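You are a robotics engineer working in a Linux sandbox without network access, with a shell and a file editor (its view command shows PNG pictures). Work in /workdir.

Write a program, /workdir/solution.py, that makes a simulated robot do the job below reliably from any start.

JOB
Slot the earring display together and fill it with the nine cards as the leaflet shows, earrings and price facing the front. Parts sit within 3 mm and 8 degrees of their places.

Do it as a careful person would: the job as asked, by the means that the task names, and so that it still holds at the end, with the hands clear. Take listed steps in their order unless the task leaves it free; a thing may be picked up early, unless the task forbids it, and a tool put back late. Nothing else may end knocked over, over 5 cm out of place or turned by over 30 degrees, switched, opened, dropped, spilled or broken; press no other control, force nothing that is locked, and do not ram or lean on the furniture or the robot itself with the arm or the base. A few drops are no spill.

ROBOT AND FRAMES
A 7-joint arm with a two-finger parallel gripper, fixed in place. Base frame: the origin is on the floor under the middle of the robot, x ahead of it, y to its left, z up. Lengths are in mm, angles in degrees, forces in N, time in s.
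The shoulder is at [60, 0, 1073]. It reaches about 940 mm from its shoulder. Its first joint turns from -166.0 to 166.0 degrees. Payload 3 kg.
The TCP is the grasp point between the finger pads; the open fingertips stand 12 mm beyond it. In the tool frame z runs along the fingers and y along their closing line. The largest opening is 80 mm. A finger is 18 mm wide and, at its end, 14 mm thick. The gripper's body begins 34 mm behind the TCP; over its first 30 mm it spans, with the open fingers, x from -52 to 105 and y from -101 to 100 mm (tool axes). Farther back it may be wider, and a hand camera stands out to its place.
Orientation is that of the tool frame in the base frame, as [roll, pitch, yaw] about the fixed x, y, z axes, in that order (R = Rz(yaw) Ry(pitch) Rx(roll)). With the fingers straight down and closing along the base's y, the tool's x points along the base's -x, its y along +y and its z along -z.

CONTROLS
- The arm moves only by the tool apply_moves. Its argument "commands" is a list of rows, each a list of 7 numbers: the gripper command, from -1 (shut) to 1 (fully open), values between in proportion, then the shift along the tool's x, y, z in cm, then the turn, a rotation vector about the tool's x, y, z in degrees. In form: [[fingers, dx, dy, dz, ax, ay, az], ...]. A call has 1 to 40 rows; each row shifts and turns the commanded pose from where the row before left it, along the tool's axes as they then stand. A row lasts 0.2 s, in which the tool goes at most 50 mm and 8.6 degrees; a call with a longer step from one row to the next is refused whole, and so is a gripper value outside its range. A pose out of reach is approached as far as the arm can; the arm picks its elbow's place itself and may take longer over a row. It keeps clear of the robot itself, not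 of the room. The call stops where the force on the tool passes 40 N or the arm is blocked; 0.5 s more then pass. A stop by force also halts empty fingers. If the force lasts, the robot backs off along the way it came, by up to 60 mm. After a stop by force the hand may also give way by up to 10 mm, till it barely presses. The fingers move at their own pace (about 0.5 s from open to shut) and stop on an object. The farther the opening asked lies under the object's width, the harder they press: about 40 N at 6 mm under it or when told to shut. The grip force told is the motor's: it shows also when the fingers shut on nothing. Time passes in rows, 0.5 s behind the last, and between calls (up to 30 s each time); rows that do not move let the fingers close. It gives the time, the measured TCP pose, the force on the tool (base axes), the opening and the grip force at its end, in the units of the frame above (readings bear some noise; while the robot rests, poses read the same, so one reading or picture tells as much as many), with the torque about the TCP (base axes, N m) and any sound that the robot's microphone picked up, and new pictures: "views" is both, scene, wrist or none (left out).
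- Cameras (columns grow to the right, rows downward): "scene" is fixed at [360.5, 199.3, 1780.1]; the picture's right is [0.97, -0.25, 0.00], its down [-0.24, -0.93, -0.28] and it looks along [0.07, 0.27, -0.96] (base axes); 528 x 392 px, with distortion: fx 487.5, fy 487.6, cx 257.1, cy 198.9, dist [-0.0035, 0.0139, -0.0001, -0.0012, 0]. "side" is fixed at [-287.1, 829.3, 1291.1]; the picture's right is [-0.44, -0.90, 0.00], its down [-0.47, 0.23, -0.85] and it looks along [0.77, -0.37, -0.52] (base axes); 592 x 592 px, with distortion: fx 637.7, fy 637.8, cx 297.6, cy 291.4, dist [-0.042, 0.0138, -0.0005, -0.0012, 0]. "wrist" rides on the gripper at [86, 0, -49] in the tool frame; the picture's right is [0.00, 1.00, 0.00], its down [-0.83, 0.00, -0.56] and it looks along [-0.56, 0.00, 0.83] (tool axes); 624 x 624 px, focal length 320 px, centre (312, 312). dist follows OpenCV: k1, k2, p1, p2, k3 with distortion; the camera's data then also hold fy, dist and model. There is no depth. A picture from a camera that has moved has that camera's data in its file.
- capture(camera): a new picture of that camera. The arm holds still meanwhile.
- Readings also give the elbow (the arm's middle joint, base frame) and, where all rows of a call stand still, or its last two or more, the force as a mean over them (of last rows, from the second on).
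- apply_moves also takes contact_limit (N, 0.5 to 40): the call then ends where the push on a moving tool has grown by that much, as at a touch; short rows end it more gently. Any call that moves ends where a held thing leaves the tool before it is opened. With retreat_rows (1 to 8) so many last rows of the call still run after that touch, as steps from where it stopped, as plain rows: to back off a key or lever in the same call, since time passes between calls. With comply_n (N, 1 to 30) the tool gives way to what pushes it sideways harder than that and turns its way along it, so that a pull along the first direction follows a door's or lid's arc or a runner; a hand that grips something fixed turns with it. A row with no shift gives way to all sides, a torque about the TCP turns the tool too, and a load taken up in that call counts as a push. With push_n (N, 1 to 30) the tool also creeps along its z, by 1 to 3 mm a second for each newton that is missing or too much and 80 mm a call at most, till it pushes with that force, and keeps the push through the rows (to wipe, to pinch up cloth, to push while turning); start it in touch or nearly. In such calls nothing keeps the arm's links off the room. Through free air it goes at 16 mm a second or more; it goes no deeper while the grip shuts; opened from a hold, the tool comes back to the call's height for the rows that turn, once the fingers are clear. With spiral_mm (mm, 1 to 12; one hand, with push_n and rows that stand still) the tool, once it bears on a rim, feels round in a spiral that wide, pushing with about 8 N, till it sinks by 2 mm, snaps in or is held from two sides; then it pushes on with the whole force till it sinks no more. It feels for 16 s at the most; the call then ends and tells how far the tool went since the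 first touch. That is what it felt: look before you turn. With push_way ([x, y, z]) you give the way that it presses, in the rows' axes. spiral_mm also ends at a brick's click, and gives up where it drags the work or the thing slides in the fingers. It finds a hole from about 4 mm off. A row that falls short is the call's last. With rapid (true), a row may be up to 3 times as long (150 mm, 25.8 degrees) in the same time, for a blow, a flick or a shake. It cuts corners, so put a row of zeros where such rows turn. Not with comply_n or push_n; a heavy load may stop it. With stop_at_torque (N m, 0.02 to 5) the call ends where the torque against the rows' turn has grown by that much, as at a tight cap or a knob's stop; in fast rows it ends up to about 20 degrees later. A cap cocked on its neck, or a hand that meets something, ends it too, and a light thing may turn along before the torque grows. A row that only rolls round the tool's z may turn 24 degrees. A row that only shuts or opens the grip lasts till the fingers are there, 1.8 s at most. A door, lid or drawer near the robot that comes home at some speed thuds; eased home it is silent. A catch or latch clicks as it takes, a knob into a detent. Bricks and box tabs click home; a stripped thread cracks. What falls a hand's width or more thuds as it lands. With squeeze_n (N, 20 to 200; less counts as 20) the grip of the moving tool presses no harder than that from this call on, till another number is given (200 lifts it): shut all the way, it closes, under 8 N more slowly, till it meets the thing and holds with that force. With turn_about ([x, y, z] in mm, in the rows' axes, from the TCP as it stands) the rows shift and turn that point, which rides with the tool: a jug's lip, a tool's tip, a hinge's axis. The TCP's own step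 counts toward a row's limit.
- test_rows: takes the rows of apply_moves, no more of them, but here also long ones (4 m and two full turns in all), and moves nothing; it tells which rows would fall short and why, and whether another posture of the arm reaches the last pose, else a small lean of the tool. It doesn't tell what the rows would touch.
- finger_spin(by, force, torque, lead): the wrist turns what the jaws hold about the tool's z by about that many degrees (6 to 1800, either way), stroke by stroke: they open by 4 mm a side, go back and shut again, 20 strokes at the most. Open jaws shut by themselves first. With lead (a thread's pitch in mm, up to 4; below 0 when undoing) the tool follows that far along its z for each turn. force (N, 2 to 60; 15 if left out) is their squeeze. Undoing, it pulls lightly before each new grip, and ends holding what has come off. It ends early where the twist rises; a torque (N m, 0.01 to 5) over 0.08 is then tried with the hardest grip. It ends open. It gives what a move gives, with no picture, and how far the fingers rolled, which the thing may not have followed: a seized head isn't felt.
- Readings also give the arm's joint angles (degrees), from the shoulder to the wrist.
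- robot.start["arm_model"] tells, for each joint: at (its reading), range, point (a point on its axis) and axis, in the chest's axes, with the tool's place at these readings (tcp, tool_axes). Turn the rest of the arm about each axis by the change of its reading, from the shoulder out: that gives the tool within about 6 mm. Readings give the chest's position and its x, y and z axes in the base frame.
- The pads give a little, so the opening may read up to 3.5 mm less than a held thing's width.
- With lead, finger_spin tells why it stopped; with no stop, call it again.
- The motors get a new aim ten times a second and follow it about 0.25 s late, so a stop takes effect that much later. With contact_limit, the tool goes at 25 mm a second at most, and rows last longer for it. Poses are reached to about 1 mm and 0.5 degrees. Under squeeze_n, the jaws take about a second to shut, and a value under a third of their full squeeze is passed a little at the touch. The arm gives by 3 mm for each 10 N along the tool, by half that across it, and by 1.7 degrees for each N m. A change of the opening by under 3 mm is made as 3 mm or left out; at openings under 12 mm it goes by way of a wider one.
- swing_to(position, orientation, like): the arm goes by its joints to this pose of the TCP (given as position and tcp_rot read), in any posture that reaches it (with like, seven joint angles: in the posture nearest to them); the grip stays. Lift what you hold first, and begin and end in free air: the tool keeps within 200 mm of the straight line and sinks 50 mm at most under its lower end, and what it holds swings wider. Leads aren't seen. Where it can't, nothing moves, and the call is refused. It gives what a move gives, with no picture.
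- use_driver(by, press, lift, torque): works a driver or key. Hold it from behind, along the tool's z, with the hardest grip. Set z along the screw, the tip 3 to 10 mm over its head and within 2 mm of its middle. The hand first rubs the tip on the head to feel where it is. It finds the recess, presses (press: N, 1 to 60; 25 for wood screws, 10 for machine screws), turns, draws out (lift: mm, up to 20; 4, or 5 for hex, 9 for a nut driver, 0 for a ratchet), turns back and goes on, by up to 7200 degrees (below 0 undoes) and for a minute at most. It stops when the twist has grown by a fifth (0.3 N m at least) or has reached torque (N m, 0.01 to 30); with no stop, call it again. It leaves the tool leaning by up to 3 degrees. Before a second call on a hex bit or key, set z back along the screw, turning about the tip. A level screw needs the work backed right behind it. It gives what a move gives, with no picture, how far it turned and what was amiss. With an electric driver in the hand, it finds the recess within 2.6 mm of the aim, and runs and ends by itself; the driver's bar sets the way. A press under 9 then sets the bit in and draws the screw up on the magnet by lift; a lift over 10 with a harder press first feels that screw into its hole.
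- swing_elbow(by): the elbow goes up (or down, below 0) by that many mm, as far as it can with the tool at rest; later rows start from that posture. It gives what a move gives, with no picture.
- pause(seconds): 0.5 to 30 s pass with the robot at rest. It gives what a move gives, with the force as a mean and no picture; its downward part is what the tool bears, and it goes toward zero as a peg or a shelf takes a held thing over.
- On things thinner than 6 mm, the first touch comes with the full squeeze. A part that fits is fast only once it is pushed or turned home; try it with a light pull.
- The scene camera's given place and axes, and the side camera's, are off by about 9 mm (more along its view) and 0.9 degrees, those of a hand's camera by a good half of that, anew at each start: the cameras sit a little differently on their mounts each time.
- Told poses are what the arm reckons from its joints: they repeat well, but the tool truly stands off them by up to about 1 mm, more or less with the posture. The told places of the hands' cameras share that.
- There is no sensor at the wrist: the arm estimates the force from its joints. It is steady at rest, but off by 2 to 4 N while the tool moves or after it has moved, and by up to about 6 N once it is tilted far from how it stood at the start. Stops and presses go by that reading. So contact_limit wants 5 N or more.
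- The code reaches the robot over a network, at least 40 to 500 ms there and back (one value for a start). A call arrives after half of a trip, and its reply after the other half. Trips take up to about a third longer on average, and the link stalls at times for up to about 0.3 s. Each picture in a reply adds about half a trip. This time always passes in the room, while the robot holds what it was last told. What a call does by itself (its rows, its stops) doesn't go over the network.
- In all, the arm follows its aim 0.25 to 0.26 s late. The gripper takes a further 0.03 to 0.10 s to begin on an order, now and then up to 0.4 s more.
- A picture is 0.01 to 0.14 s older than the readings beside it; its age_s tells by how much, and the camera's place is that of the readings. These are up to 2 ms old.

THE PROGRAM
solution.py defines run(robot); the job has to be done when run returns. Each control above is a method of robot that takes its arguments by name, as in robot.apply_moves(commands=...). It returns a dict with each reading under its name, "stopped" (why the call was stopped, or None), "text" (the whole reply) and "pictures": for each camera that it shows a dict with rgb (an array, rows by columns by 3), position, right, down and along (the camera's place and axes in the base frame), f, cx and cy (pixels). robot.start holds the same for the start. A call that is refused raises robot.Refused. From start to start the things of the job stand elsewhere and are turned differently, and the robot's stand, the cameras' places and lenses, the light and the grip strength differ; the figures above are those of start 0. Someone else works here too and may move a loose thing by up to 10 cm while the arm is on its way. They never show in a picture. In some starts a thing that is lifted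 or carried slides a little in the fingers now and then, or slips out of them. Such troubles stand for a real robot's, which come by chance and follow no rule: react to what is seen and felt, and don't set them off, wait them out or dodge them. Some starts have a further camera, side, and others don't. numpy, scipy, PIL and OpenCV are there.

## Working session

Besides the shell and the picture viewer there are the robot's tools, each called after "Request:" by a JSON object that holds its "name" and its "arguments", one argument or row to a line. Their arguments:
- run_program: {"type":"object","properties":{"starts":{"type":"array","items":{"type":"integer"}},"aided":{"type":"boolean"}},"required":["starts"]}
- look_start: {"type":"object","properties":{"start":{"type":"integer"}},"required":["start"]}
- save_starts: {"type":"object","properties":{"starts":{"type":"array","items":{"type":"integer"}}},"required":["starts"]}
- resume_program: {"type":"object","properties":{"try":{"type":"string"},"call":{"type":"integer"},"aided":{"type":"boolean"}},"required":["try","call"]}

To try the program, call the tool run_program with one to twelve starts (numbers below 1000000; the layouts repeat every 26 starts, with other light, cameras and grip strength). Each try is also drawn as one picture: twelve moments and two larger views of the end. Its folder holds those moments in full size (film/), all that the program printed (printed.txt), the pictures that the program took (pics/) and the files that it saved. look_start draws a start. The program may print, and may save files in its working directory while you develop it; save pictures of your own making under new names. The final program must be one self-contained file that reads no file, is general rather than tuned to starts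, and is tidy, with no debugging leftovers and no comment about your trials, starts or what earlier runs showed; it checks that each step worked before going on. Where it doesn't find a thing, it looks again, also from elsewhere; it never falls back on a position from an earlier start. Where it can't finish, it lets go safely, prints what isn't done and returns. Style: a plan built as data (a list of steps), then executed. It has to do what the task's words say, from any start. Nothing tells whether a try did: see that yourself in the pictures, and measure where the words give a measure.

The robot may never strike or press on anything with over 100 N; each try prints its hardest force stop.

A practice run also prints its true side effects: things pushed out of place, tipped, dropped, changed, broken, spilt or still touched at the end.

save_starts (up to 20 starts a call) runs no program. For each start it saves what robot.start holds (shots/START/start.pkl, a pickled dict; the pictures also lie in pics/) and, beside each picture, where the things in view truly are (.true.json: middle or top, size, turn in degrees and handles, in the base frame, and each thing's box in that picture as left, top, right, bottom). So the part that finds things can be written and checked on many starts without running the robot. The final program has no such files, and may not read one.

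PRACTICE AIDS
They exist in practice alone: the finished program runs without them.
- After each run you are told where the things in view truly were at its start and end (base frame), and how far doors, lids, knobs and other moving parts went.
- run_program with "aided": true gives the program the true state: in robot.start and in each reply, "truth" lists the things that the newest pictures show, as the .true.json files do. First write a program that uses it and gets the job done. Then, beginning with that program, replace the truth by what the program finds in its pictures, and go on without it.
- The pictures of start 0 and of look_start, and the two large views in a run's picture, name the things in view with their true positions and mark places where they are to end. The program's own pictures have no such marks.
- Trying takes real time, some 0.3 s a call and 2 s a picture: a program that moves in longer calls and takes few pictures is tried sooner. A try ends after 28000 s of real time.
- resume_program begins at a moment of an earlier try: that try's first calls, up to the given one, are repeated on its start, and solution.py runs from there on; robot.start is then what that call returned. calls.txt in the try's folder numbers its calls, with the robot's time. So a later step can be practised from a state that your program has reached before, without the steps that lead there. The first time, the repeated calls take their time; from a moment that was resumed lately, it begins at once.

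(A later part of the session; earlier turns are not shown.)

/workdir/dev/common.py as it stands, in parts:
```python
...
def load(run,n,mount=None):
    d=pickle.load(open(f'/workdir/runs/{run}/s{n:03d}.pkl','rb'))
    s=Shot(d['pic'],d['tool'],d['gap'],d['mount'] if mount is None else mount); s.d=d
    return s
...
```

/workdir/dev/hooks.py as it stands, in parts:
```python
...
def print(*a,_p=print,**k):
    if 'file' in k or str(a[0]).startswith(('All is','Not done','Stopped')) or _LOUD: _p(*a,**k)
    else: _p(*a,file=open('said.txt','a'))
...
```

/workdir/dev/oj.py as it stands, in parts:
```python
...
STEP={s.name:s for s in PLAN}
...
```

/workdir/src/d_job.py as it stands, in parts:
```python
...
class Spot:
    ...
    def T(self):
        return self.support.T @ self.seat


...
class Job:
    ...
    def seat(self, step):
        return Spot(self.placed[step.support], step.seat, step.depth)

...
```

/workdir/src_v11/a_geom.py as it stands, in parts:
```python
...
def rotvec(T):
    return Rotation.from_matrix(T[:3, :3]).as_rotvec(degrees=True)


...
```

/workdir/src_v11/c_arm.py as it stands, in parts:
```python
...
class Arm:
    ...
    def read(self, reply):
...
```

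```bash
cd /workdir && ./lg.sh '058_*' | cut -c1-260
```

```text
## 058_start56
black top [s120 c474] review black card of the t 0.1 q0.00 | in 1 home 1 look 3
ins 11111111111111111 homes 11111111111111111 All is in place.
## 058_start57
front rail [s23 c80] track 0.0 -1.8 | in 1 home 1 look 2
middle rail [s30 c109]  | in 1 home 1 look 3 the fingers missed the rail
pink front [s70 c271] check 2.49 4.60 1.00 | in 1 home 1 look 2
teal front [s77 c298] check 2.59 4.55 0.98 | in 1 home 1 look 2
teal middle [s98 c390] check 2.21 4.44 0.99 | in 1 home 1 look 2
black top [s126 c521] check 2.99 4.99 0.95 ; review pink card of the to 2.6 q0.98 ; review black card of the t 1.7 q0.63 ; check 2.58 4.46 0.89 | in 1 home 1 look 4
ins 11111111111111131 homes 11111111111111111 All is in place.
## 058_start58
plaque [s57 c210]  | in 1 home 1 look 4
teal front [s73 c265]  | in 1 home 1 look 4
black front [s82 c299]  | in 1 home 1 look 4
teal middle [s98 c360]  | in 1 home 1 look 4
black middle [s107 c390] check 1.62 4.28 0.79 | in 1 home 1 look 5
teal top [s124 c458] check 1.97 4.85 0.78 | in 1 home 1 look 7 the teal card is not where it was
black top [s139 c505] review pink card of the to 1.3 q0.62 ; review teal card of the to 1.1 q0.00 ; review black card of the t 0.0 q0.00 | in 1 home 1 look 5
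ins 11111111111111111 homes 11111111111111111 All is in place.
## 058_start59
plaque [s57 c221] hand z-3.0 q0.92/0.92 | in 1 home 1 look 2
ins 11111111111111111 homes 11111111111111111 All is in place.
## 058_start60
right side [s15 c49] check 4.97 2.25 0.11 ; check 2.40 1.31 0.08 ; check 3.43 1.78 0.11 ; check 4.90 1.41 0.05 | in 7 home 2 look 21 the side slipped out of the fingers the side does not sit in its place the side slipped out of the fingers stopover search
middle rail [s105 c345]  | in 1 home 1 look 3 the fingers missed the rail
black middle [s180 c657]  | in 1 home 1 look 3 the black card slipped out of the fingers
black top [s206 c765]  | in 0 home 0 look 0 no black card can be taken no black card can be taken
black top [s208 c770] check 2.86 3.47 0.12 | in 0 home 0 look 15 search
ins 171111111311111100 homes 121111111111111100 Not done: black card of the top row
## 058_start61
black top [s120 c471] review pink card of the to 1.1 q0.56 ; review black card of the t 0.0 q0.00 | in 1 home 1 look 4
ins 11111111111111111 homes 11211111111111111 All is in place.
## 058_start62
right cone [s51 c188] hand z0.3 q0.48/0.48 | in 1 home 1 look 4 stopover stopover search
black top [s133 c548] review pink card of the mi 1.1 q0.65 | in 1 home 1 look 3
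ins 11111111311111111 homes 11111111111111111 All is in place.
## 058_start63
teal top [s113 c449]  | in 1 home 1 look 3 the arm did not get there (out of reach)
black top [s124 c489] review teal card of the to 0.1 q0.00 | in 1 home 1 look 4 the arm did not get there (out of reach)
ins 11111111111111111 homes 11111111111111111 All is in place.
## 058_start64
top rail [s36 c129] check 2.75 6.72 0.95 | in 1 home 1 look 2
pink top [s106 c418] check 2.45 1.83 1.00 | in 1 home 1 look 2
black top [s121 c498] check 5.72 1.97 0.85 ; check 5.16 1.52 0.98 ; check 4.70 1.84 0.98 | in 3 home 2 look 9 the black card does not sit in its place the black card is not where it was the black card does not sit in its place no black card can be taken
black top [s154 c607]  | in 0 home 0 look 3 the black card is not where it was no black card can be taken no black card can be taken
ins 111111111111111330 homes 111111111111111120 Not done: black card of the top row
## 058_start65
black top [s120 c490] review pink card of the fr 2.2 q1.00 ; review teal card of the to 0.0 q0.00 | in 1 home 1 look 3
ins 11111113111111111 homes 11121111111111111 All is in place.
## 058_start66
right side [s15 c48] hand z-25.8 q0.93/0.93 | in 1 home 1 look 3 the side slid in the fingers
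teal front [s77 c275] check 1.40 0.76 0.00 | in 1 home 1 look 7 the teal card slipped out of the fingers search
teal middle [s116 c407] check 2.93 0.42 0.00 | in 1 home 1 look 8 the teal card is not where it was search
teal top [s155 c532] check 2.09 1.98 0.00 ; check 1.20 1.40 0.00 | in 0 home 0 look 22 the fingers missed the teal card the fingers missed the teal card the fingers missed the teal card the teal card is not where it was search
black top [s262 c848]  | in 1 home 1 look 2 no black card can be taken
teal top [s273 c885] check 1.69 1.51 0.00 ; check 1.47 1.61 0.00 | in 0 home 0 look 17 the teal card is not where it was the teal card is not where it was the teal card is not where it was no teal card can be taken search
ins 111111111111111010 homes 111111111111111010 Not done: teal card of the top row
## 058_start67
front rail [s22 c80]  | in 1 home 1 look 5 the fingers met something
middle rail [s36 c129]  | in 0 home 0 look 0 no rail can be taken no rail can be taken
top rail [s39 c136]  | in 0 home 0 look 2 the fingers met something no rail can be taken no rail can be taken
middle rail [s52 c169]  | in 0 home 0 look 0 no rail can be taken no rail can be taken
top rail [s58 c183]  | in 0 home 0 look 0 no rail can be taken no rail can be taken
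ins 1110000 homes 1110000 Not done: middle rail, top rail, left cone, right cone, plaq
```

```bash
cd /workdir && ./rc.sh '058_start6[0467]' | cut -c1-900
```

```text
## 058_start60
right side: !side slipped  ? 
 [s33](75 10 17)n(0 0 10)t(10 -2 0) G(-2 28)l0o70s0r0 [c109]gap54.8 stop(76 -30 17) ? 
 [s45](31 -30 17)n(0 0 10)t(-10 0 0) G(40 76)l35o54s0r0 [c140]gap39.2 in10 in9 in8 in8 in4 h-1 !side does not sit in its ? 
 [s70](45 9 17)n(0 0 -10)t(-10 0 0) G(-2 28)l5o70s0r0 [c243]gap54.8 !side slipped  ? 
 [s89](31 -31 17)n(0 0 -10)t(10 -2 0) G(40 76)l50o54s0r0 [c289]gap39.2 in10 in4 h-0 OK
middle rail: !missed rail RACKED [c376]gap21.8 in5 h0 OK
black middle: !slipped  RACKED [c683]gap0.7 in4 h-0 OK
black top: !no can be taken !no can be taken
## 058_start64
black top: !does not sit in its plac RACKED !is not where it was CHECK5.2/2/0.98 G(0 68)l5o17s0r0 [c568]gap0.8 in4 in4 h2 CHECK4.7/2/0.98 !does not sit in its plac !no can be taken !no can be taken
black top: !is not where it was !no can be taken !no can be taken
## 058_start66
right side: !side slid in fingers RACKED [c76]gap5.9 in4 h-1 OK
teal front: !slipped  ? 
 [s94](157 15 26)n(1 5 -8)t(9 3 3) RACKED [c327]gap0.9 in4 h-1 OK
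teal middle: !is not where it was ? 
 [s134](161 8 13)n(0 0 -10)t(10 2 0) RACKED [c456]gap0.9 in4 h-1 OK
teal top: !missed  ? 
 [s228](226 -119 0)n(0 0 -10)t(10 2 0) G(36 4)l28o26s62r9 [c758]gap0.0 !missed  ? 
 [s245](226 -115 0)n(0 0 -10)t(10 2 0) [c789]push(220 -77 12)>(222 -88) ? 
 [s253](227 -122 0)n(0 0 -10)t(10 2 0) G(35 4)l35o24s55r2 [c831]gap0.0 !missed  RACKED !is not where it was
black top: !no can be taken RACKED [c867]gap1.5 in4 h-2 OK
teal top: !is not where it was RACKED !is not where it was RACKED !is not where it was ? 
 [s305](225 -119 0)n(0 0 -10)t(10 1 0) !no can be taken ? 
 [s319](225 -118 0)n(0 0 -10)t(10 1 0) !no can be taken
## 058_start67
front rail: !met something RACKED [c109]gap21.7 in5 h0 OK
middle rail: !no rail can be taken !no rail can be taken
top rail: !met something !no rail can be taken !no rail can be taken
middle rail: !no rail can be taken !no rail can be taken
top rail: !no rail can be taken !no rail can be taken
```

```bash
cd /workdir && grep -n 'found\|==\|MISHAP\|grasp\|look\|reply\|tight' runs/058_start67/log.txt | sed -n '1,200p' | grep -v 'card\|plaque\|cone' | cut -c1-170 | sed -n '1,62p'
```

```text
3:[s7 c16] found side (-275.3 49.4 -0.0) 0.90
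4:[s7 c16] found side (-275.5 94.4 -0.2) 0.76
5:[s7 c16] found rail (-328.2 7.9 0.5) 0.98
6:[s7 c16] found rail (-272.2 -45.9 0.3) 0.90
7:[s7 c16] found rail (-233.0 -152.4 -8.6) 0.85
20:[s8 c18] == left side
21:[s8 c18] grasp (30.0 -0.0 74.0) (-0.0 0.0 -1.0) 0.26 21.00 0.00 0.00 0.00 (30.0 0.0 74.0)
22:[s10 c22] look (-274.9 49.4 0.2) (-0.1 0.1 0.0) 0.89
30:[s15 c49] look (-89.6 14.4 2.8) (0.0 -0.2 -0.4) 0.88
32:[s15 c49] == right side
33:[s15 c49] grasp (31.0 -0.0 73.9) (-0.2 0.0 -1.0) 10.01 21.00 0.00 0.00 0.00 (31.0 -0.0 73.9)
34:[s17 c53] look (-275.0 94.7 0.1) (-0.4 -0.0 -0.2) 0.86
42:[s22 c80] look (90.1 14.7 3.4) (0.1 -0.3 -0.2) 0.89
44:[s22 c80] == front rail
45:[s22 c80] grasp (0.0 -0.0 16.0) (-0.0 0.0 -1.0) 0.13 31.00 0.00 0.00 0.00 (0.0 -0.0 16.0)
46:[s24 c84] look (-272.0 -45.4 -0.2) (-0.0 0.0 -0.2) 0.78
47:[s25 c86] look (-272.0 -45.4 -0.1) (-0.0 0.0 -0.2) 0.78
48:[s26 c88] look (-272.0 -45.1 0.4) (1.0 0.2 -0.1) 0.82
49:[s26 c94] MISHAP the fingers met something
51:[s28 c99] found rail (-327.8 8.5 0.5) 0.98
52:[s28 c99] found rail (-271.9 -45.6 0.2) 0.88
53:[s28 c99] found rail (-300.1 -78.9 0.4) 0.84
66:[s29 c101] grasp (-35.0 -0.0 16.0) (-0.0 0.0 -1.0) 0.12 31.00 0.00 0.00 0.00 (-35.0 -0.0 16.0)
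67:[s31 c105] look (-328.0 8.8 0.1) (-0.1 0.0 0.1) 0.95
75:[s36 c129] look (-0.1 -26.5 25.1) (0.1 -0.0 -0.3) 0.97
77:[s36 c129] == middle rail
78:[s36 c129] MISHAP no rail can be taken
80:[s38 c134] found rail (-272.7 -45.7 0.4) 0.88
81:[s38 c134] found rail (-300.8 -79.1 0.5) 0.85
94:[s39 c136] MISHAP no rail can be taken
95:[s39 c136] == top rail
97:[s41 c141] found rail (-272.2 -45.4 0.3) 0.89
98:[s41 c141] found rail (-234.3 -151.8 -9.1) 0.88
111:[s43 c145] grasp (-0.0 0.0 16.0) (0.0 -0.0 -1.0) 0.21 31.00 0.00 0.00 0.00 (-0.0 0.0 16.0)
112:[s45 c149] look (-271.8 -45.0 -0.0) (-0.1 0.1 -0.0) 0.82
113:[s46 c151] look (-271.8 -45.0 -0.1) (0.1 0.1 -0.0) 0.85
114:[s46 c155] MISHAP the fingers met something
116:[s48 c160] found rail (-272.4 -45.5 0.3) 0.88
117:[s48 c160] found rail (-300.5 -78.9 0.5) 0.87
130:[s49 c162] MISHAP no rail can be taken
132:[s51 c167] found rail (-272.0 -45.3 0.3) 0.90
133:[s51 c167] found rail (-300.4 -78.7 0.4) 0.87
146:[s52 c169] MISHAP no rail can be taken
147:[s52 c169] == middle rail
149:[s54 c174] found rail (-272.0 -45.8 0.3) 0.87
150:[s54 c174] found rail (-300.1 -79.2 0.5) 0.86
163:[s55 c176] MISHAP no rail can be taken
165:[s57 c181] found rail (-272.1 -45.6 0.2) 0.90
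166:[s57 c181] found rail (-300.3 -79.0 0.3) 0.87
179:[s58 c183] MISHAP no rail can be taken
180:[s58 c183] == top rail
182:[s60 c188] found rail (-272.1 -45.4 0.3) 0.89
183:[s60 c188] found rail (-300.3 -78.8 0.5) 0.86
196:[s62 c192] MISHAP no rail can be taken
198:[s64 c197] found rail (-272.5 -45.6 0.2) 0.88
199:[s64 c197] found rail (-300.7 -79.0 0.4) 0.85
212:[s65 c199] MISHAP no rail can be taken
```

```bash
cd /workdir && awk '/== black card of the top/{p=1} p' runs/058_start64/log.txt | cut -c1-150 | head -36; echo; awk '/== middle rail/{p=1} p' runs/058_start57/log.txt | cut -c1-150 | head -14; cat dev/v.py
```

```text
[s121 c498] == black card of the top row
[s121 c498] grasp (-23.9 0.0 70.6) (0.6 -0.0 -0.8) 39.99 17.00 0.00 0.00 0.00 (-23.9 0.0 70.6)
[s123 c502] look (350.5 93.2 0.2) (3.5 -0.0 -0.1) 0.85
[s123 c506] grip 0.80 (-0.5 -0.2 -0.7) (2.3 2.4 0.5)
[s124 c508] in hand (0.0 -0.5 -0.0) (0.1 -0.0 0.2) 0.92 0.92
[s125 c510] in hand (0.2 -0.6 -0.0) (0.2 0.0 0.2) 0.98 0.98
[s125 c510] track (-0.5 0.2 0.2) (-0.0 -0.0 -0.0) 1.00
[s125 c510] support (-0.1 -0.4 1.0) (-0.0 -0.0 -0.0) 0.91
[s125 c518] in (0.0 0.0) (-0.1 -1.0 4.2)
[s125 c521] home 0 -1.74 (-0.9 -0.6 -2.2)
[s126 c524] track (0.2 -0.3 0.3) (-0.0 -0.0 -0.0) 1.00
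[s126 c524] tight 5.00 0.00
[s128 c529] look (-70.5 53.9 96.6) (-0.3 -0.4 0.1) 0.82
[s129 c531] look (-70.3 53.1 94.6) (-1.8 -0.9 0.0) 0.85
[s129 c531] check 5.72 1.97 0.85
[s129 c531] MISHAP the black card does not sit in its place
[s130 c534] track (-0.0 0.4 0.1) (-0.0 0.0 0.0) 1.00
[s132 c538] found black card (280.1 -56.8 0.1) 0.91
[s132 c538] grasp (0.0 -0.0 67.5) (-0.0 0.0 -1.0) 11.61 17.00 0.00 0.00 0.00 (0.0 -0.0 67.5)
[s134 c542] look (280.0 -56.3 0.1) (0.1 -0.1 -0.3) 0.02
[s135 c544] look (279.1 -56.0 0.8) (3.0 -0.0 -0.0) 0.08
[s136 c546] look (284.1 -54.6 -1.8) (4.2 -0.0 -0.6) 0.19
[s136 c546] MISHAP the black card is not where it was
[s137 c549] track (0.1 -0.3 0.0) (0.0 -0.0 0.0) 1.00
[s141 c557] look (-70.3 53.4 95.2) (-1.2 -0.9 0.2) 0.98
[s141 c557] check 5.16 1.52 0.98
[s141 c557] grasp (0.0 -0.0 67.5) (-0.0 0.0 -1.0) 5.38 17.00 0.00 0.00 1.00 (0.0 -0.0 67.5)
[s144 c563] look (-70.3 53.2 95.3) (-0.3 0.1 0.1) 0.97
[s144 c568] grip 0.80 (-0.2 -0.2 -1.3) (0.4 0.7 -0.3)
[s145 c570] in hand (0.0 -0.9 0.0) (0.0 0.0 0.1) 0.96 0.96
[s146 c572] in hand (-0.1 -0.7 -0.0) (0.1 0.1 0.1) 0.95 0.95
[s146 c572] track (0.0 0.4 0.3) (-0.0 0.0 0.0) 1.00
[s146 c572] support (-0.1 0.4 -0.2) (-0.0 -0.0 -0.1) 0.96
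[s146 c580] in (0.0 6.3) (-0.8 8.3 3.7)
[s146 c585] in (0.0 0.0) (-0.0 0.3 4.2)
[s146 c588] home 0 -1.21 (-0.2 1.3 2.1)

[s30 c109] == middle rail
[s30 c109] grasp (0.0 -0.0 16.0) (-0.0 0.0 -1.0) 0.19 31.00 0.00 0.00 0.00 (0.0 -0.0 16.0)
[s32 c113] look (-272.1 -46.5 0.9) (0.1 -0.1 -0.1) 0.97
[s32 c118] grip 0.00 (-0.6 0.6 0.2) (0.8 0.3 0.3)
[s32 c120] MISHAP the fingers missed the rail
[s33 c123] track (0.2 0.5 0.6) (0.1 0.0 -0.0) 0.96
[s34 c125] found rail (-271.8 -2.6 0.2) 0.97
[s34 c125] found rail (-285.5 -98.1 0.2) 0.94
[s35 c127] found pink card (199.6 44.9 0.1) 1.00
[s35 c127] found pink card (199.4 -4.4 0.1) 1.00
[s35 c127] found pink card (199.4 93.1 0.1) 0.98
[s35 c127] found teal card (274.7 47.5 -0.0) 0.97
[s35 c127] found teal card (274.8 98.6 -0.1) 0.95
[s35 c127] found teal card (274.7 -1.1 0.1) 0.91
exec(open('/workdir/dev/common.py').read())
# usage: v.py run cols scale radius n:name ...
run=sys.argv[1]; cols,scale,rad=map(int,sys.argv[2:5]); ims=[]
for a in sys.argv[5:]:
    n,_,name=a.partition(':'); s=load(run,int(n)); T=things_of(s)
    if name=='-': ims.append(overlay(s,[],scale=scale)); continue
    if not name: ims.append(overlay(s,T,scale=scale)); continue
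    t=things_of(s)[-1] if name=='held' else nearest(s,name)
    ims.append(overlay(s,[t],[o.solid for o in T if norm(o.T-t.T)>1e-6],scale,(t.middle,rad)))
sheet(ims,cols)
```

```bash
cd /workdir && python3 dev/v.py 058_start67 3 1 100 7:- 25:- 38:- && cp v1.png m1.png && python3 dev/v.py 058_start64 3 1 100 132:- 141:- 125:-
```

```text
(no output)
```

View /workdir/m1.png

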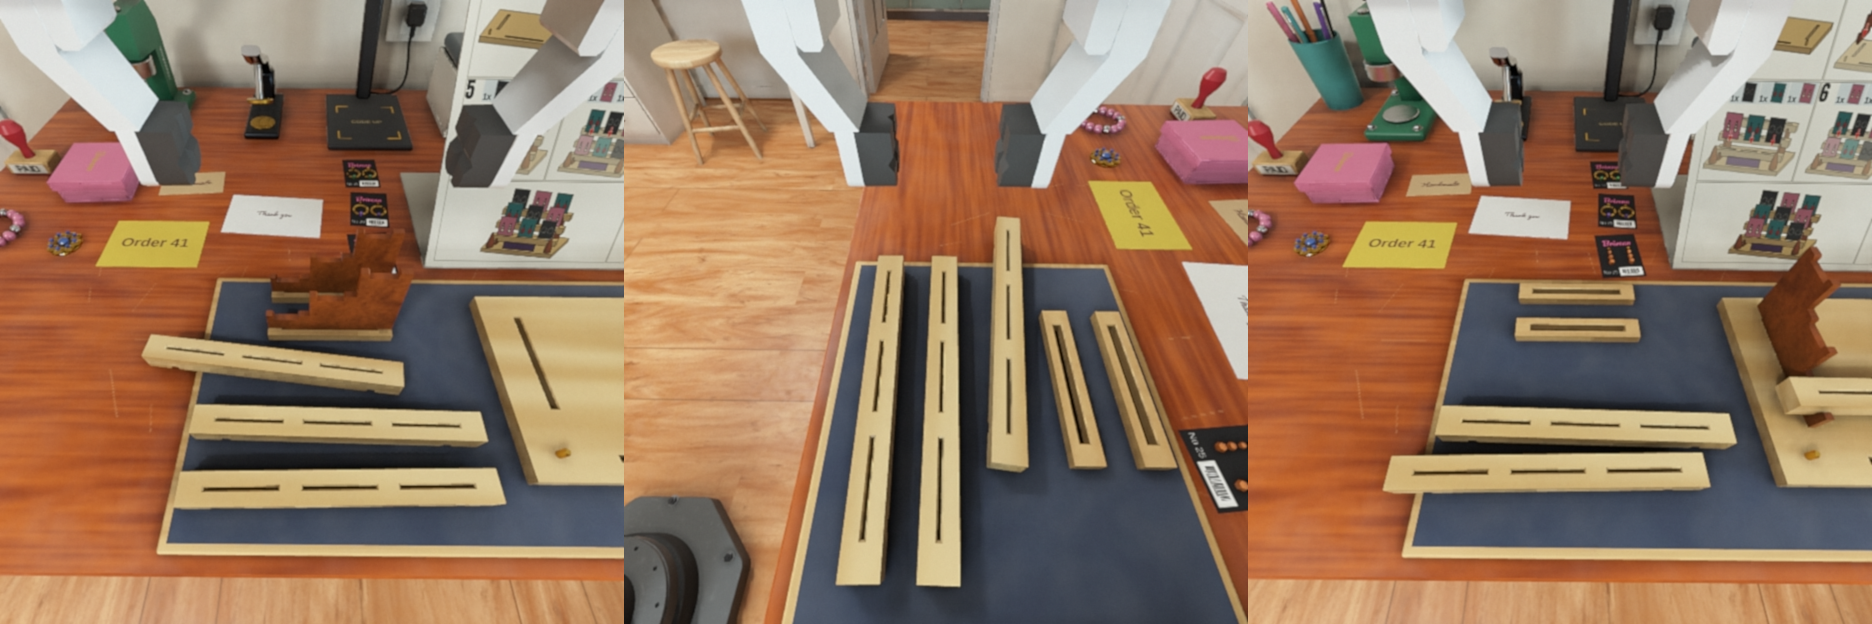

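```bash
cd /workdir && cat > /tmp/a.py <<'EOF'
exec(open('/workdir/dev/oj.py').read())
np.set_printoptions(precision=1,suppress=True)
for n in (43,44,107,110,118,125,129):
    st=load('058_start64',n).d['state']; B=inv(st['tray'])
    if 'top rail' in st['placed']: T=B@st['placed']['top rail'][1]; print(n,T[:3,3],rotvec(T))
rows=[]
for run in sorted(glob.glob('/workdir/runs/058_*')):
    d=pickle.load(open(sorted(glob.glob(run+'/s*.pkl'))[-1],'rb')); P=d['state']['placed']; B=inv(d['state']['tray'])
    print(run[-2:],*[str(np.r_[((B@P[k][1])[:3,3]-STEP[k].seat[:3,3]),rotvec(B@P[k][1])[0]]) for k in ('front rail','middle rail','top rail') if k in P])
EOF
python3 /tmp/a.py; awk '/== top rail/{p=1} p' runs/058_start64/log.txt | cut -c1-150 | head -13 | tail -8; grep 'support' runs/058_start64/log.txt | tail -4
```

```text
43 [ 0.  53.6 85. ] [0. 0. 0.]
44 [ 0.1 54.7 87.5] [ 6.6  1.1 -0.6]
107 [ 0.1 54.7 87.5] [ 6.6  1.1 -0.6]
110 [ 0.1 54.7 87.5] [ 6.6  1.1 -0.6]
118 [ 0.4 55.  88.1] [6.6 1.1 0.3]
125 [ 0.4 55.  88.1] [6.6 1.1 0.3]
129 [ 0.4 54.5 89. ] [6.6 1.1 0.3]
56 [ 0.3 -0.1  0.3 -0.1] [0.6 0.6 0.9 0.8] [ 0.6 -0.5  0.4  0.4]
57 [0.7 0.6 1.3 0.3] [0.2 0.3 1.3 0. ] [ 0.5 -0.4  1.1 -0.1]
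58 [0.6 0.5 0.8 0.8] [0.  0.5 0.7 0.5] [0.2 0.3 0.7 0.2]
59 [ 0.1  0.2  0.2 -0.2] [ 0.   0.3  0.7 -0.4] [ 0.1  0.1  0.3 -0.2]
60 [-0.5  0.1  0.8 -0.5] [0.1 0.2 0.9 0.1] [ 0.6 -0.6  0.7 -0.3]
61 [-0.   0.2 -0.1  0.3] [ 0.6  0.4  0.4 -0.1] [ 0.5  0.3 -0.2  0.3]
62 [0.4 0.3 0.5 0.1] [ 0.2 -0.1  1.   0.1] [ 0.3 -0.1  0.4  0.2]
63 [ 0.4 -0.4  0.6 -0.3] [ 0.5 -0.5  1.2 -0.2] [-0.1 -0.3  0.7 -0.2]
64 [-0.7 -0.   0.6  0.4] [ 0.1 -0.5  0.3 -0. ] [0.3 1.3 3.9 6.6]
65 [ 0.5 -0.1  0.9 -0.2] [ 0.6 -0.3  1.1 -0.3] [ 0.3 -0.4  1.  -0.4]
66 [0.5 0.2 0.4 0.3] [0.7 0.3 0.7 0.4] [ 0.7 -0.1  0.8  0.2]
67 [-0.1 -0.1  0.1  0.1]
[s40 c145] in hand (0.0 -0.8 0.2) (-0.1 -0.1 -0.2) 0.89 0.89
[s40 c145] track (-0.0 0.2 -0.0) (-0.0 0.0 0.0) 0.98
[s40 c153] in (0.0 0.0) (0.8 0.5 6.2)
[s40 c154] home 0 0.81 (1.2 0.6 2.9)
[s41 c157] track (0.4 -0.2 0.2) (-0.0 -0.0 0.0) 0.99
[s43 c161] look (0.1 54.7 87.5) (6.6 1.1 -0.6) 0.95
[s43 c161] check 2.75 6.72 0.95
[s43 c161] == left cone
[s110 c433] support (0.2 -0.2 0.3) (-0.0 0.1 1.0) 0.91
[s117 c460] support (0.1 0.5 0.3) (-0.0 -0.0 -0.1) 0.85
[s125 c510] support (-0.1 -0.4 1.0) (-0.0 -0.0 -0.0) 0.91
[s146 c572] support (-0.1 0.4 -0.2) (-0.0 -0.0 -0.1) 0.96
```

```bash
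cd /workdir && grep -h 'check\|review\|==' runs/058_start63/log.txt | grep -A1 'pink card of the mi' | cut -c1-120; awk '/== pink card of the middle/{p=1} p' runs/058_start63/log.txt | cut -c1-150 | head -14; grep 'not reached' runs/058_start*/log.txt | cut -c1-190; grep -c tight runs/058_start*/log.txt | tr '\n' ' '
```

```text
[s85 c331] == pink card of the middle row
[s92 c361] check 0.82 4.95 1.00
--
[s136 c526] review pink card of the middle row (69.5 16.7 100.9) (1.2 8.0) 1.00
[s136 c526] review teal card of the middle row (-69.3 11.0 100.6) (0.8 0.1) 0.99
[s85 c331] == pink card of the middle row
[s85 c331] grasp (0.0 -0.0 67.5) (-0.0 0.0 -1.0) 2.67 17.00 0.00 0.00 0.00 (0.0 -0.0 67.5)
[s87 c335] look (199.3 44.8 0.1) (2.5 -0.0 -0.1) 1.00
[s87 c339] grip 0.70 (-0.6 -0.1 -0.8) (-0.8 -1.9 -0.1)
[s88 c341] in hand (0.1 -1.1 0.1) (0.1 0.0 -0.0) 0.98 0.98
[s89 c343] in hand (-0.1 -0.8 -0.1) (0.1 -0.0 -0.0) 0.98 0.98
[s89 c343] track (0.3 0.2 0.4) (-0.0 -0.0 -0.0) 1.00
[s89 c343] support (0.1 -0.2 0.7) (0.0 -0.0 0.3) 1.00
[s89 c351] in (0.0 0.0) (0.5 -0.6 4.4)
[s89 c354] home 0 0.70 (0.6 -0.1 -0.9)
[s90 c357] track (-0.2 -0.1 0.4) (-0.0 -0.1 0.0) 1.00
[s92 c361] look (70.9 13.9 65.0) (4.9 -0.0 -0.1) 1.00
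[s92 c361] check 0.82 4.95 1.00
[s92 c361] == teal card of the middle row
runs/058_start63/log.txt:[s114 c452] not reached (252.2 42.2 121.6) 30.00 51.57 (20.4 74.6 0.0 24.5 -3.0 82.7 -61.5)
runs/058_start63/log.txt:[s115 c454] not reached (251.7 84.8 120.2) 30.34 25.01 (21.0 74.4 -0.6 24.9 -4.0 82.8 -63.3)
runs/058_start63/log.txt:[s125 c492] not reached (326.2 39.3 115.2) 50.18 53.18 (13.4 74.0 -0.8 28.3 6.4 72.4 -58.2)
runs/058_start63/log.txt:[s126 c494] not reached (325.4 85.3 119.2) 50.20 11.00 (13.4 73.9 0.6 28.3 3.4 73.3 -59.2)
runs/058_start56/log.txt:2 runs/058_start57/log.txt:1 runs/058_start58/log.txt:1 runs/058_start59/log.txt:2 runs/058_start60/log.txt:5 runs/058_start61/log.txt:1 runs/058_start62/log.txt:1 runs/058_start63/log.txt:2 runs/058_start64/log.txt:2 runs/058_start65/log.txt:1 runs/058_start66/log.txt:2 runs/058_start67/log.txt:0 
```

```bash
cd /workdir && awk '/== black card of the middle/{p=1} p' runs/058_start60/log.txt | grep 'MISHAP\|found black\|lies\|slid\|search\|==\|reply\|stray' | cut -c1-130 | grep -v 'search\|stray' | head -48; echo; awk '/== teal card of the front/{p=1} p' runs/058_start66/log.txt | grep 'found teal\|lies\|slid' | cut -c1-120 | awk '!/found/ || !/\((27[0-9]|35[01]|199)\.[0-9] (-?[0-9]\.|4[3-8]|9[2-9])/' | head -34; grep -h home runs/058_*/log.txt | sed 's/.*(//; s/)//' | awk '{print $3}' | sort -n | awk '{a[NR]=$1} END{print a[1],a[int(NR*.1)],a[int(NR/2)],a[int(NR*.9)]; for(i=NR-11;i<=NR;i++) printf "%s ",a[i]}'
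```

```text
[s180 c657] == black card of the middle row
[s183 c668]    reply: in row 5: the held thing left the tool; the commanded pose is  gap 0.00 F (-1.3 -0.9 0.4)
[s183 c668] MISHAP the black card slipped out of the fingers
[s185 c673] found black card (40.9 -12.6 13.9) 0.92
[s185 c673] found black card (350.5 92.4 -0.1) 0.75
[s192 c705] == pink card of the top row
[s199 c734] == teal card of the top row
[s206 c765] == black card of the top row
[s206 c765] MISHAP no black card can be taken
[s208 c770] found black card (42.9 -12.6 14.0) 0.93
[s208 c770] MISHAP no black card can be taken
[s208 c770] == black card of the top row
[s222 c800] lies (344.9 27.2 14.6) (0.0 -0.1 1.0) (-0.1 -1.0 -0.1) 0.98
[s222 c800] slide (354.3 74.7 26.5) (339.1 -2.8 26.5) (0.0 -0.0 4.2)
[s222 c806] slid (-0.8 0.5 -0.7) (-2.0 -0.3 0.5)
[s230 c824] lies (343.9 17.7 11.3) (0.0 0.0 1.0) (-0.1 -1.0 0.0) 0.97
[s230 c824] slide (387.3 18.1 12.5) (312.7 9.5 12.5) (0.0 0.0 3.5)
[s230 c830] slid (-4.9 -32.4 -0.7) (0.1 2.8 0.9)
[s238 c849] lies (303.4 15.9 11.5) (0.0 0.0 1.0) (-0.1 -1.0 0.0) 0.94
[s238 c849] slide (347.4 26.7 25.3) (270.6 7.8 25.3) (0.7 -25.0 3.2)
[s238 c855] slid (1.4 0.1 -0.4) (0.0 1.3 0.4)
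[s246 c874] lies (231.0 16.8 11.3) (0.0 0.0 1.0) (-0.1 -1.0 0.0) 0.97
[s246 c874] slide (274.7 19.1 12.5) (248.4 12.2 12.5) (0.0 0.0 5.2)
[s246 c879] slid (0.0 -0.6 -0.6) (2.2 -2.1 4.0)
[s254 c898] lies (206.5 16.6 11.3) (0.0 0.0 1.0) (-0.1 -1.0 0.0) 0.96
[s254 c898] slide (168.4 19.8 20.5) (219.2 15.6 20.5) (-18.6 -20.2 -83.8)
[s254 c905] slid (0.5 -0.6 -1.2) (0.6 1.0 2.9)
[s262 c924] lies (252.1 16.4 11.8) (0.0 0.0 1.0) (-0.1 -1.0 0.0) 0.95
[s262 c924] slide (295.5 16.6 12.5) (252.7 12.0 12.5) (0.0 0.0 3.8)
[s262 c929] slid (-4.0 -22.3 -0.7) (-0.1 1.3 1.2)
[s270 c948] lies (231.9 15.9 11.4) (0.0 0.0 1.0) (-0.1 -1.0 0.0) 0.96
[s270 c948] slide (275.9 26.7 25.3) (249.5 20.2 25.3) (0.7 -25.0 3.2)
[s270 c954] slid (0.2 -0.2 0.2) (-0.3 1.4 1.5)
[s278 c973] lies (209.7 15.1 11.4) (-0.0 0.0 -1.0) (-0.0 1.0 0.0) 0.96
[s278 c973] slide (253.0 32.0 25.3) (217.9 14.0 25.3) (-0.0 -25.0 -0.1)
[s278 c978] slid (-0.9 0.1 -0.5) (-0.8 1.0 1.6)
[s286 c997] lies (176.9 15.4 11.1) (-0.0 0.0 -1.0) (0.0 1.0 0.0) 0.99
[s286 c997] slide (138.6 15.5 20.4) (217.6 15.3 20.4) (-19.6 -19.6 -88.3)
[s286 c1004] slid (-72.8 0.3 31.1) (2.0 2.3 2.5)
[s294 c1024] lies (176.9 15.6 11.4) (-0.0 0.0 -1.0) (0.0 1.0 0.0) 0.96
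[s294 c1024] slide (138.6 15.6 20.6) (217.6 15.4 20.6) (-19.6 -19.6 -88.3)
[s294 c1031] slid (0.7 -0.0 1.3) (0.4 3.4 -1.1)
[s302 c1050] lies (250.2 15.9 11.2) (-0.0 0.0 -1.0) (-0.0 1.0 0.0) 0.95
[s302 c1050] slide (293.5 29.3 25.3) (248.5 15.4 25.3) (-0.0 -25.0 -0.0)
[s302 c1057] slid (-0.4 0.3 -0.3) (0.6 0.3 1.3)
[s310 c1076] lies (208.1 14.8 11.5) (0.0 0.0 1.0) (-0.0 -1.0 0.0) 0.96
[s310 c1076] slide (251.5 31.5 25.3) (219.9 15.5 25.3) (0.0 -25.0 0.1)
[s310 c1081] slid (-0.1 -0.0 -0.6) (-1.5 1.8 0.1)

[s82 c291] found teal card (274.5 41.1 -0.1) 0.91
[s94 c317] lies (157.4 15.3 25.5) (0.1 0.5 -0.8) (0.9 0.3 0.3) 0.95
[s134 c445] lies (161.2 8.0 13.1) (-0.0 0.0 -1.0) (1.0 0.2 -0.0) 0.94
[s155 c532] slide (154.1 50.8 27.3) (158.7 -28.1 27.3) (-22.5 -17.8 -101.6)
[s155 c542] slid (0.5 0.6 -0.7) (0.1 -0.1 1.1)
[s163 c560] lies (168.9 -45.4 0.2) (-0.0 0.0 -1.0) (1.0 0.1 0.0) 0.90
[s163 c560] slide (143.7 -5.2 15.3) (155.3 -38.3 15.3) (-21.3 -18.6 -96.0)
[s163 c565] slid (-0.4 -0.3 -0.0) (-0.4 -0.4 0.3)
[s171 c583] lies (176.4 -72.3 0.2) (-0.0 0.0 -1.0) (1.0 0.3 0.0) 0.96
[s171 c583] slide (164.0 -30.8 15.3) (176.4 -72.0 15.3) (-16.0 21.5 72.0)
[s171 c589] slid (-0.5 -1.1 -0.1) (-0.8 -0.7 0.9)
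[s179 c607] lies (188.0 -110.2 0.3) (-0.0 0.0 -1.0) (1.0 0.3 -0.0) 0.96
[s179 c607] slide (135.0 -118.7 12.5) (161.7 -114.4 12.5) (-0.0 0.0 -16.0)
[s179 c613] slid (-0.1 0.7 -0.9) (-5.7 0.3 8.9)
[s187 c631] lies (200.1 -108.1 0.2) (-0.0 0.0 -1.0) (1.0 0.3 -0.0) 0.96
[s187 c631] slide (146.3 -113.8 12.5) (225.4 -114.7 12.5) (-0.0 0.0 -16.2)
[s187 c637] slid (-9.0 34.2 0.0) (-0.1 -1.8 1.1)
[s195 c655] lies (239.5 -103.2 0.0) (-0.0 0.0 -1.0) (1.0 0.3 -0.0) 0.98
[s195 c655] slide (284.4 -84.5 12.5) (266.8 -91.8 12.5) (-0.0 -0.0 -105.8)
[s195 c660] slid (0.5 0.3 0.3) (-0.6 -1.5 0.9)
[s203 c678] lies (224.1 -107.9 -0.0) (-0.0 0.0 -1.0) (1.0 0.3 -0.0) 0.98
[s203 c678] slide (205.0 -68.3 12.5) (209.5 -86.8 12.5) (-0.0 -0.0 -106.4)
[s203 c683] slid (0.1 -0.3 -0.5) (-1.1 0.1 1.1)
[s211 c702] lies (228.6 -122.5 0.3) (-0.0 0.0 -1.0) (1.0 0.3 -0.0) 0.94
[s228 c746] lies (226.4 -118.7 0.2) (-0.0 0.0 -1.0) (1.0 0.2 0.0) 0.97
[s245 c789] lies (225.8 -115.1 0.4) (-0.0 0.0 -1.0) (1.0 0.2 -0.0) 1.00
[s245 c789] slide (219.8 -77.3 12.5) (221.5 -88.1 12.5) (-0.0 0.0 -9.0)
[s245 c799] slid (-0.3 -0.4 0.1) (-1.2 -0.5 -0.3)
[s253 c817] lies (226.6 -122.4 0.3) (-0.0 0.0 -1.0) (1.0 0.2 -0.0) 0.96
[s258 c840] found teal card (275.0 -132.3 0.0) 0.75
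[s264 c853] found teal card (275.0 -132.3 0.0) 0.76
[s266 c858] found teal card (273.6 -133.4 0.0) 0.73
[s280 c900] found teal card (210.5 -142.2 0.0) 0.72
[s287 c915] found teal card (217.7 -141.7 0.0) 0.75
-2.4 -1.2 -0.4 0.5
0.8 0.9 1.0 1.2 2.0 2.0 2.1 2.5 2.8 2.9 3.4 4.2 
```

```bash
cd /workdir && head -c 500 dev/slides.py; echo; grep -l 'push_n' dev/*.py src_v*/*.py runs/*/solution.py 2>/dev/null | head; cat dev/x_load.py dev/x_drop.py dev/x_some.py; grep -n 'drag' -i src_v*/d_job.py | head -5
```

```text
exec(open('/workdir/dev/common.py').read())
KEY={'side':'side','rail':'rail','cone':'cone','plaque':'plaque'}
for run in sys.argv[1:]:
    print('==',run); out=[]
    for f in sorted(glob.glob(f'/workdir/runs/{run}/s*.pkl')):
        d=pickle.load(open(f,'rb')); st=d['state']
        if not st['held'] or not d['truth']: continue
        sh=SH[st['held'][0]]; t=Thing(sh,d['tool']@st['held'][1])
        key=KEY.get(sh.name,sh.name.split()[0])
        c=[x for x in d['truth'] if key in x['name']]
 
src_v3/c_arm.py
src_v7/d_job.py
src_v8/d_job.py
runs/015_start11/solution.py
runs/016_start11/solution.py
runs/017_start29/solution.py
runs/017_start30/solution.py
runs/017_start34/solution.py
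runs/017_start36/solution.py
runs/017_start43/solution.py

# ======== take up a saved state (practice only)
def load_job(robot,path):
    d=_pk.load(open(path,'rb')); st=d['state']; SH={s.name:s for s in (BASE,SIDE,RAIL,CONE,PLAQUE,*CARDS.values())}
    j=Job(robot); j.arm.mount=d['mount']
    j.placed={k:Thing(SH[n],T) for k,(n,T) in st['placed'].items()}; j.base=j.placed['base']
    j.loose=[Thing(SH[n],T,*r,quality=1.0) for n,T,*r in st['loose']]; j.emptied=[Thing(SH[n],T,True) for n,T in st['emptied']]
    return j

# ======== induced drops (practice only)
import os as _os
_rng=np.random.default_rng(int.from_bytes(_os.urandom(4),'little'))
_DROP={}          # step name -> fraction of the carry
_now=[None]
_put=Job.put
def _drop_put(self,spot):
    name=_now[0]
    if name in _DROP and norm(spot.T[:3,3]-self.seat(next(s for s in PLAN if s.name==name)).T[:3,3])<1:
        u=_DROP.pop(name); arm=self.arm; follow=Arm.follow
        def dropping(a,path,**o):
            Arm.follow=follow
            k=int(np.clip(round(u*(len(path)-1)),1,len(path)-1)); path=list(path[:k+3]); path+=[path[-1]]*2
            steps=[inv(x)@y for x,y in zip(path,path[1:])]
            rows=[[(0 if i<k-1 else a.held.shape.width+10)/40-1,*map(float,s[:3,3]/10),*map(float,rotvec(s))] for i,s in enumerate(steps)]
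            held,a.held=a.held,None
            for f in range(0,len(rows),40): a.read(a.robot.apply_moves(commands=rows[f:f+40]))
            note('DROP',name,u,apply(inv(self.tray),(path[k]@held.T)[:3,3]))
            a.grip(0)
            raise Mishap(f"the {held.shape.name} slipped out of the fingers")
        Arm.follow=dropping
    return _put(self,spot)
Job.put=_drop_put
_attempt=Job.attempt
def _named(self,step):
    _now[0]=step.name; return _attempt(self,step)
Job.attempt=_named

def run(robot):
    job=Job(robot); job.find_base(); job.survey()
    for i,lo,hi in _DROPS: _DROP[PLAN[i].name]=_rng.uniform(lo,hi)
    for i in _STEPS:
        step=PLAN[i]; note('==',step.name)
        job.carry_out(step)
        if step.name not in job.placed:
            note('GAVE UP')
            if i<5: break
    job.stand_down(); job.travel(job.tray@hand(40,-50,250,0,10)); job.arm.shot(); note('PHOTO')
```

```bash
cd /workdir && grep -n -B22 -A22 'push_n' src_v8/d_job.py | cut -c1-150 | sed -n 1,75p; for r in $(grep -l push_n runs/*/solution.py | sed 's/.solution.py//' | tail -14); do echo -n "$(basename $r) "; done
```

```text
695-
696-    def lift(self, part):
697-        """Raises the part just taken. If it is stuck or slides far in the fingers, it is set back."""
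698-        arm, tool = self.arm, self.arm.T
699-        raised = shift(z=30) @ tool
700-        if not (arm.feel(raised, 20.0) if part.astray else arm.move(raised, step=10)):
701-            arm.feel(tool, 10.0)
702-            self.let_go(part)
703-            self.shunned.append(tool)
704-            raise Mishap(f"the {part.shape.name} did not lift")
705-        if self.look_in_hand(arm.shot()) > 10 and not part.astray:
706-            arm.feel(tool, 10.0, step=3.0)
707-            if (arm.T @ arm.held.T)[2, 3] < part.T[2, 3] + 4:
708-                self.let_go(part)
709-            raise Mishap(f"the {part.shape.name} slid in the fingers")
710-
711-    def slide(self, part, path):
712-        """Sets the fingertips on a flat part, and draws it along the path."""
713-        arm = self.arm
714-        note("slide", apply(inv(self.tray), path[0][:3, 3]), apply(inv(self.tray), path[-1][:3, 3]), rotvec(path[-1] @ inv(path[0])))
715-        arm.grip(SPREAD)
716-        self.travel(shift(z=30) @ path[0])
717:        if not arm.feel(shift(z=-6) @ path[0], 6.0) and arm.follow([arm.T] * 6, push_n=9.0):
718-            start = arm.T @ inv(path[0])
719:            arm.follow(arm.path([start @ T for T in path[1:]], 5.0, False), push_n=9.0)
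720-        note("slid", (inv(path[-1]) @ arm.T)[:3, 3], arm.reply["wrist_force"])
721-        self.loose.remove(part)
722-        self.lost.append((part.shape, arm.T))
723-        arm.move(shift(z=30) @ arm.T, step=15)
724-
725-    def look_in_hand(self, shot):
726-        """Measures the held part anew, and tells how far it has sunk in the fingers.
727-
728-        A card shows only edge on here, so how low it hangs is left to be felt.
729-        """
730-        held, tool = self.arm.held, self.arm.T
731-        thing = replace(held, T=tool @ squared(held.T, held.shape))
732-        level = np.cross(tool[:3, 1], (0, 0, 1))
733-        pads = shift(*apply(tool, (0, 0, 6))) @ spin(z=heading(level))
734-        thin = held.shape in CARDS.values()
735-        seen = locate(thing, [shot], [], ASTRAY_IN_HAND if held.astray and not thin else FIRM_IN_HAND, pads)
736-        if not thin:
737-            sunk = locate(thing, [shot], [], SUNK_IN_HAND, pads)
738-            if sunk.T[2, 3] < seen.T[2, 3] - 2 and sunk.quality > seen.quality + 0.05:
739-                seen = sunk
740-        note("in hand", (seen.T - thing.T)[:3, 3] @ pads[:3, :3], rotvec(inv(pads) @ seen.T @ inv(thing.T) @ pads), seen.quality, seen.quality)
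741-        if seen.quality > POSSIBLE:
031_start0 032_start0 033_start0 034_start0 035_start0 036_start0 037_start0 038_start0 038_start32 039_start0 040_start0 041_start0 042_start0 043_start0 
```

```bash
cd /workdir && for r in runs/03[1-9]_* runs/04[0-4]_*; do grep -q '] slid ' $r/log.txt 2>/dev/null && { echo "# $r"; grep '] lies\|] slid' $r/log.txt | grep -B1 -A2 '] slide' | cut -c1-105 | sed 's/^\[s[0-9]* c[0-9]*\] //; s/\.[0-9]\([ )]\)/\1/g' | tr '\n' ' ' | cut -c1-620; echo; }; done; grep -l 'push_n\|drag' dev/x*.py dev/t*.py dev/m*.py
```

```text
# runs/038_start0
lies (179 -89 4) (-0 -0 1) (0 -1 -0) 0.99 slide (179 -89 17) (179 -125 17) (-0 0 -0) slid (-0 -3 0) (3 4 8) lies (178 -119 4) (-0 -0 1) (0 -1 -0) 0.98 lies (178 -88 4) (-0 -0 1) (0 -1 -0) 0.99 slide (178 -88 17) (178 -125 17) (-0 -0 -0) slid (0 -3 0) (3 4 8) lies (179 -120 4) (-0 -0 1) (-0 -1 -0) 1.00 -- lies (175 -61 4) (-0 -0 1) (0 -1 -0) 1.00 slide (175 -61 17) (175 -125 17) (-0 -0 -6) slid (-4 0 -0) (4 5 8) lies (175 -120 4) (0 -0 1) (0 -1 -0) 1.00 slide (175 -120 17) (175 -125 17) (-0 -0 -0) slid (0 -2 -0) (2 4 10) lies (176 -122 4) (-0 -0 1) (-0 -1 -0) 1.00 slide (176 -122 17) (176 -125 17) (-0 -0 0) slid (

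# runs/039_start0
lies (180 -89 4) (-0 0 1) (-0 -1 0) 0.88 slide (180 -89 17) (180 -125 17) (-0 0 0) slid (-4 0 -0) (3 4 8) lies (180 -119 4) (-0 -0 1) (0 -1 -0) 0.97 -- lies (179 -112 4) (-0 -0 1) (0 -1 -0) 0.95 slide (179 -112 17) (179 -125 17) (-0 0 -0) slid (-4 0 -0) (4 4 9) lies (178 -121 4) (-0 -0 1) (0 -1 -0) 0.95 -- lies (178 -115 4) (-0 -0 1) (0 -1 -0) 0.92 slide (178 -115 17) (178 -125 17) (0 -0 -1) slid (0 -3 -0) (3 4 9) lies (179 -121 4) (-0 -0 1) (0 -1 -0) 0.92 

# runs/041_start0
slide (181 -104 17) (181 -125 17) (-0 0 1) slid (-4 0 -0) (5 6 8) slide (180 -107 17) (180 -125 17) (-0 0 0) slid (-14 0 -0) (-1 -1 4) slide (180 -86 17) (180 -125 17) (-0 0 0) slid (-39 -0 -1) (0 0 0) slide (180 -86 17) (180 -125 17) (-0 0 0) slid (-3 0 -0) (3 5 8) slide (180 -113 17) (180 -125 17) (-0 0 0) slid (-7 0 -1) (-3 -1 5) slide (181 -105 17) (181 -125 17) (-0 0 0) slid (-17 -0 -1) (0 0 0) 
```

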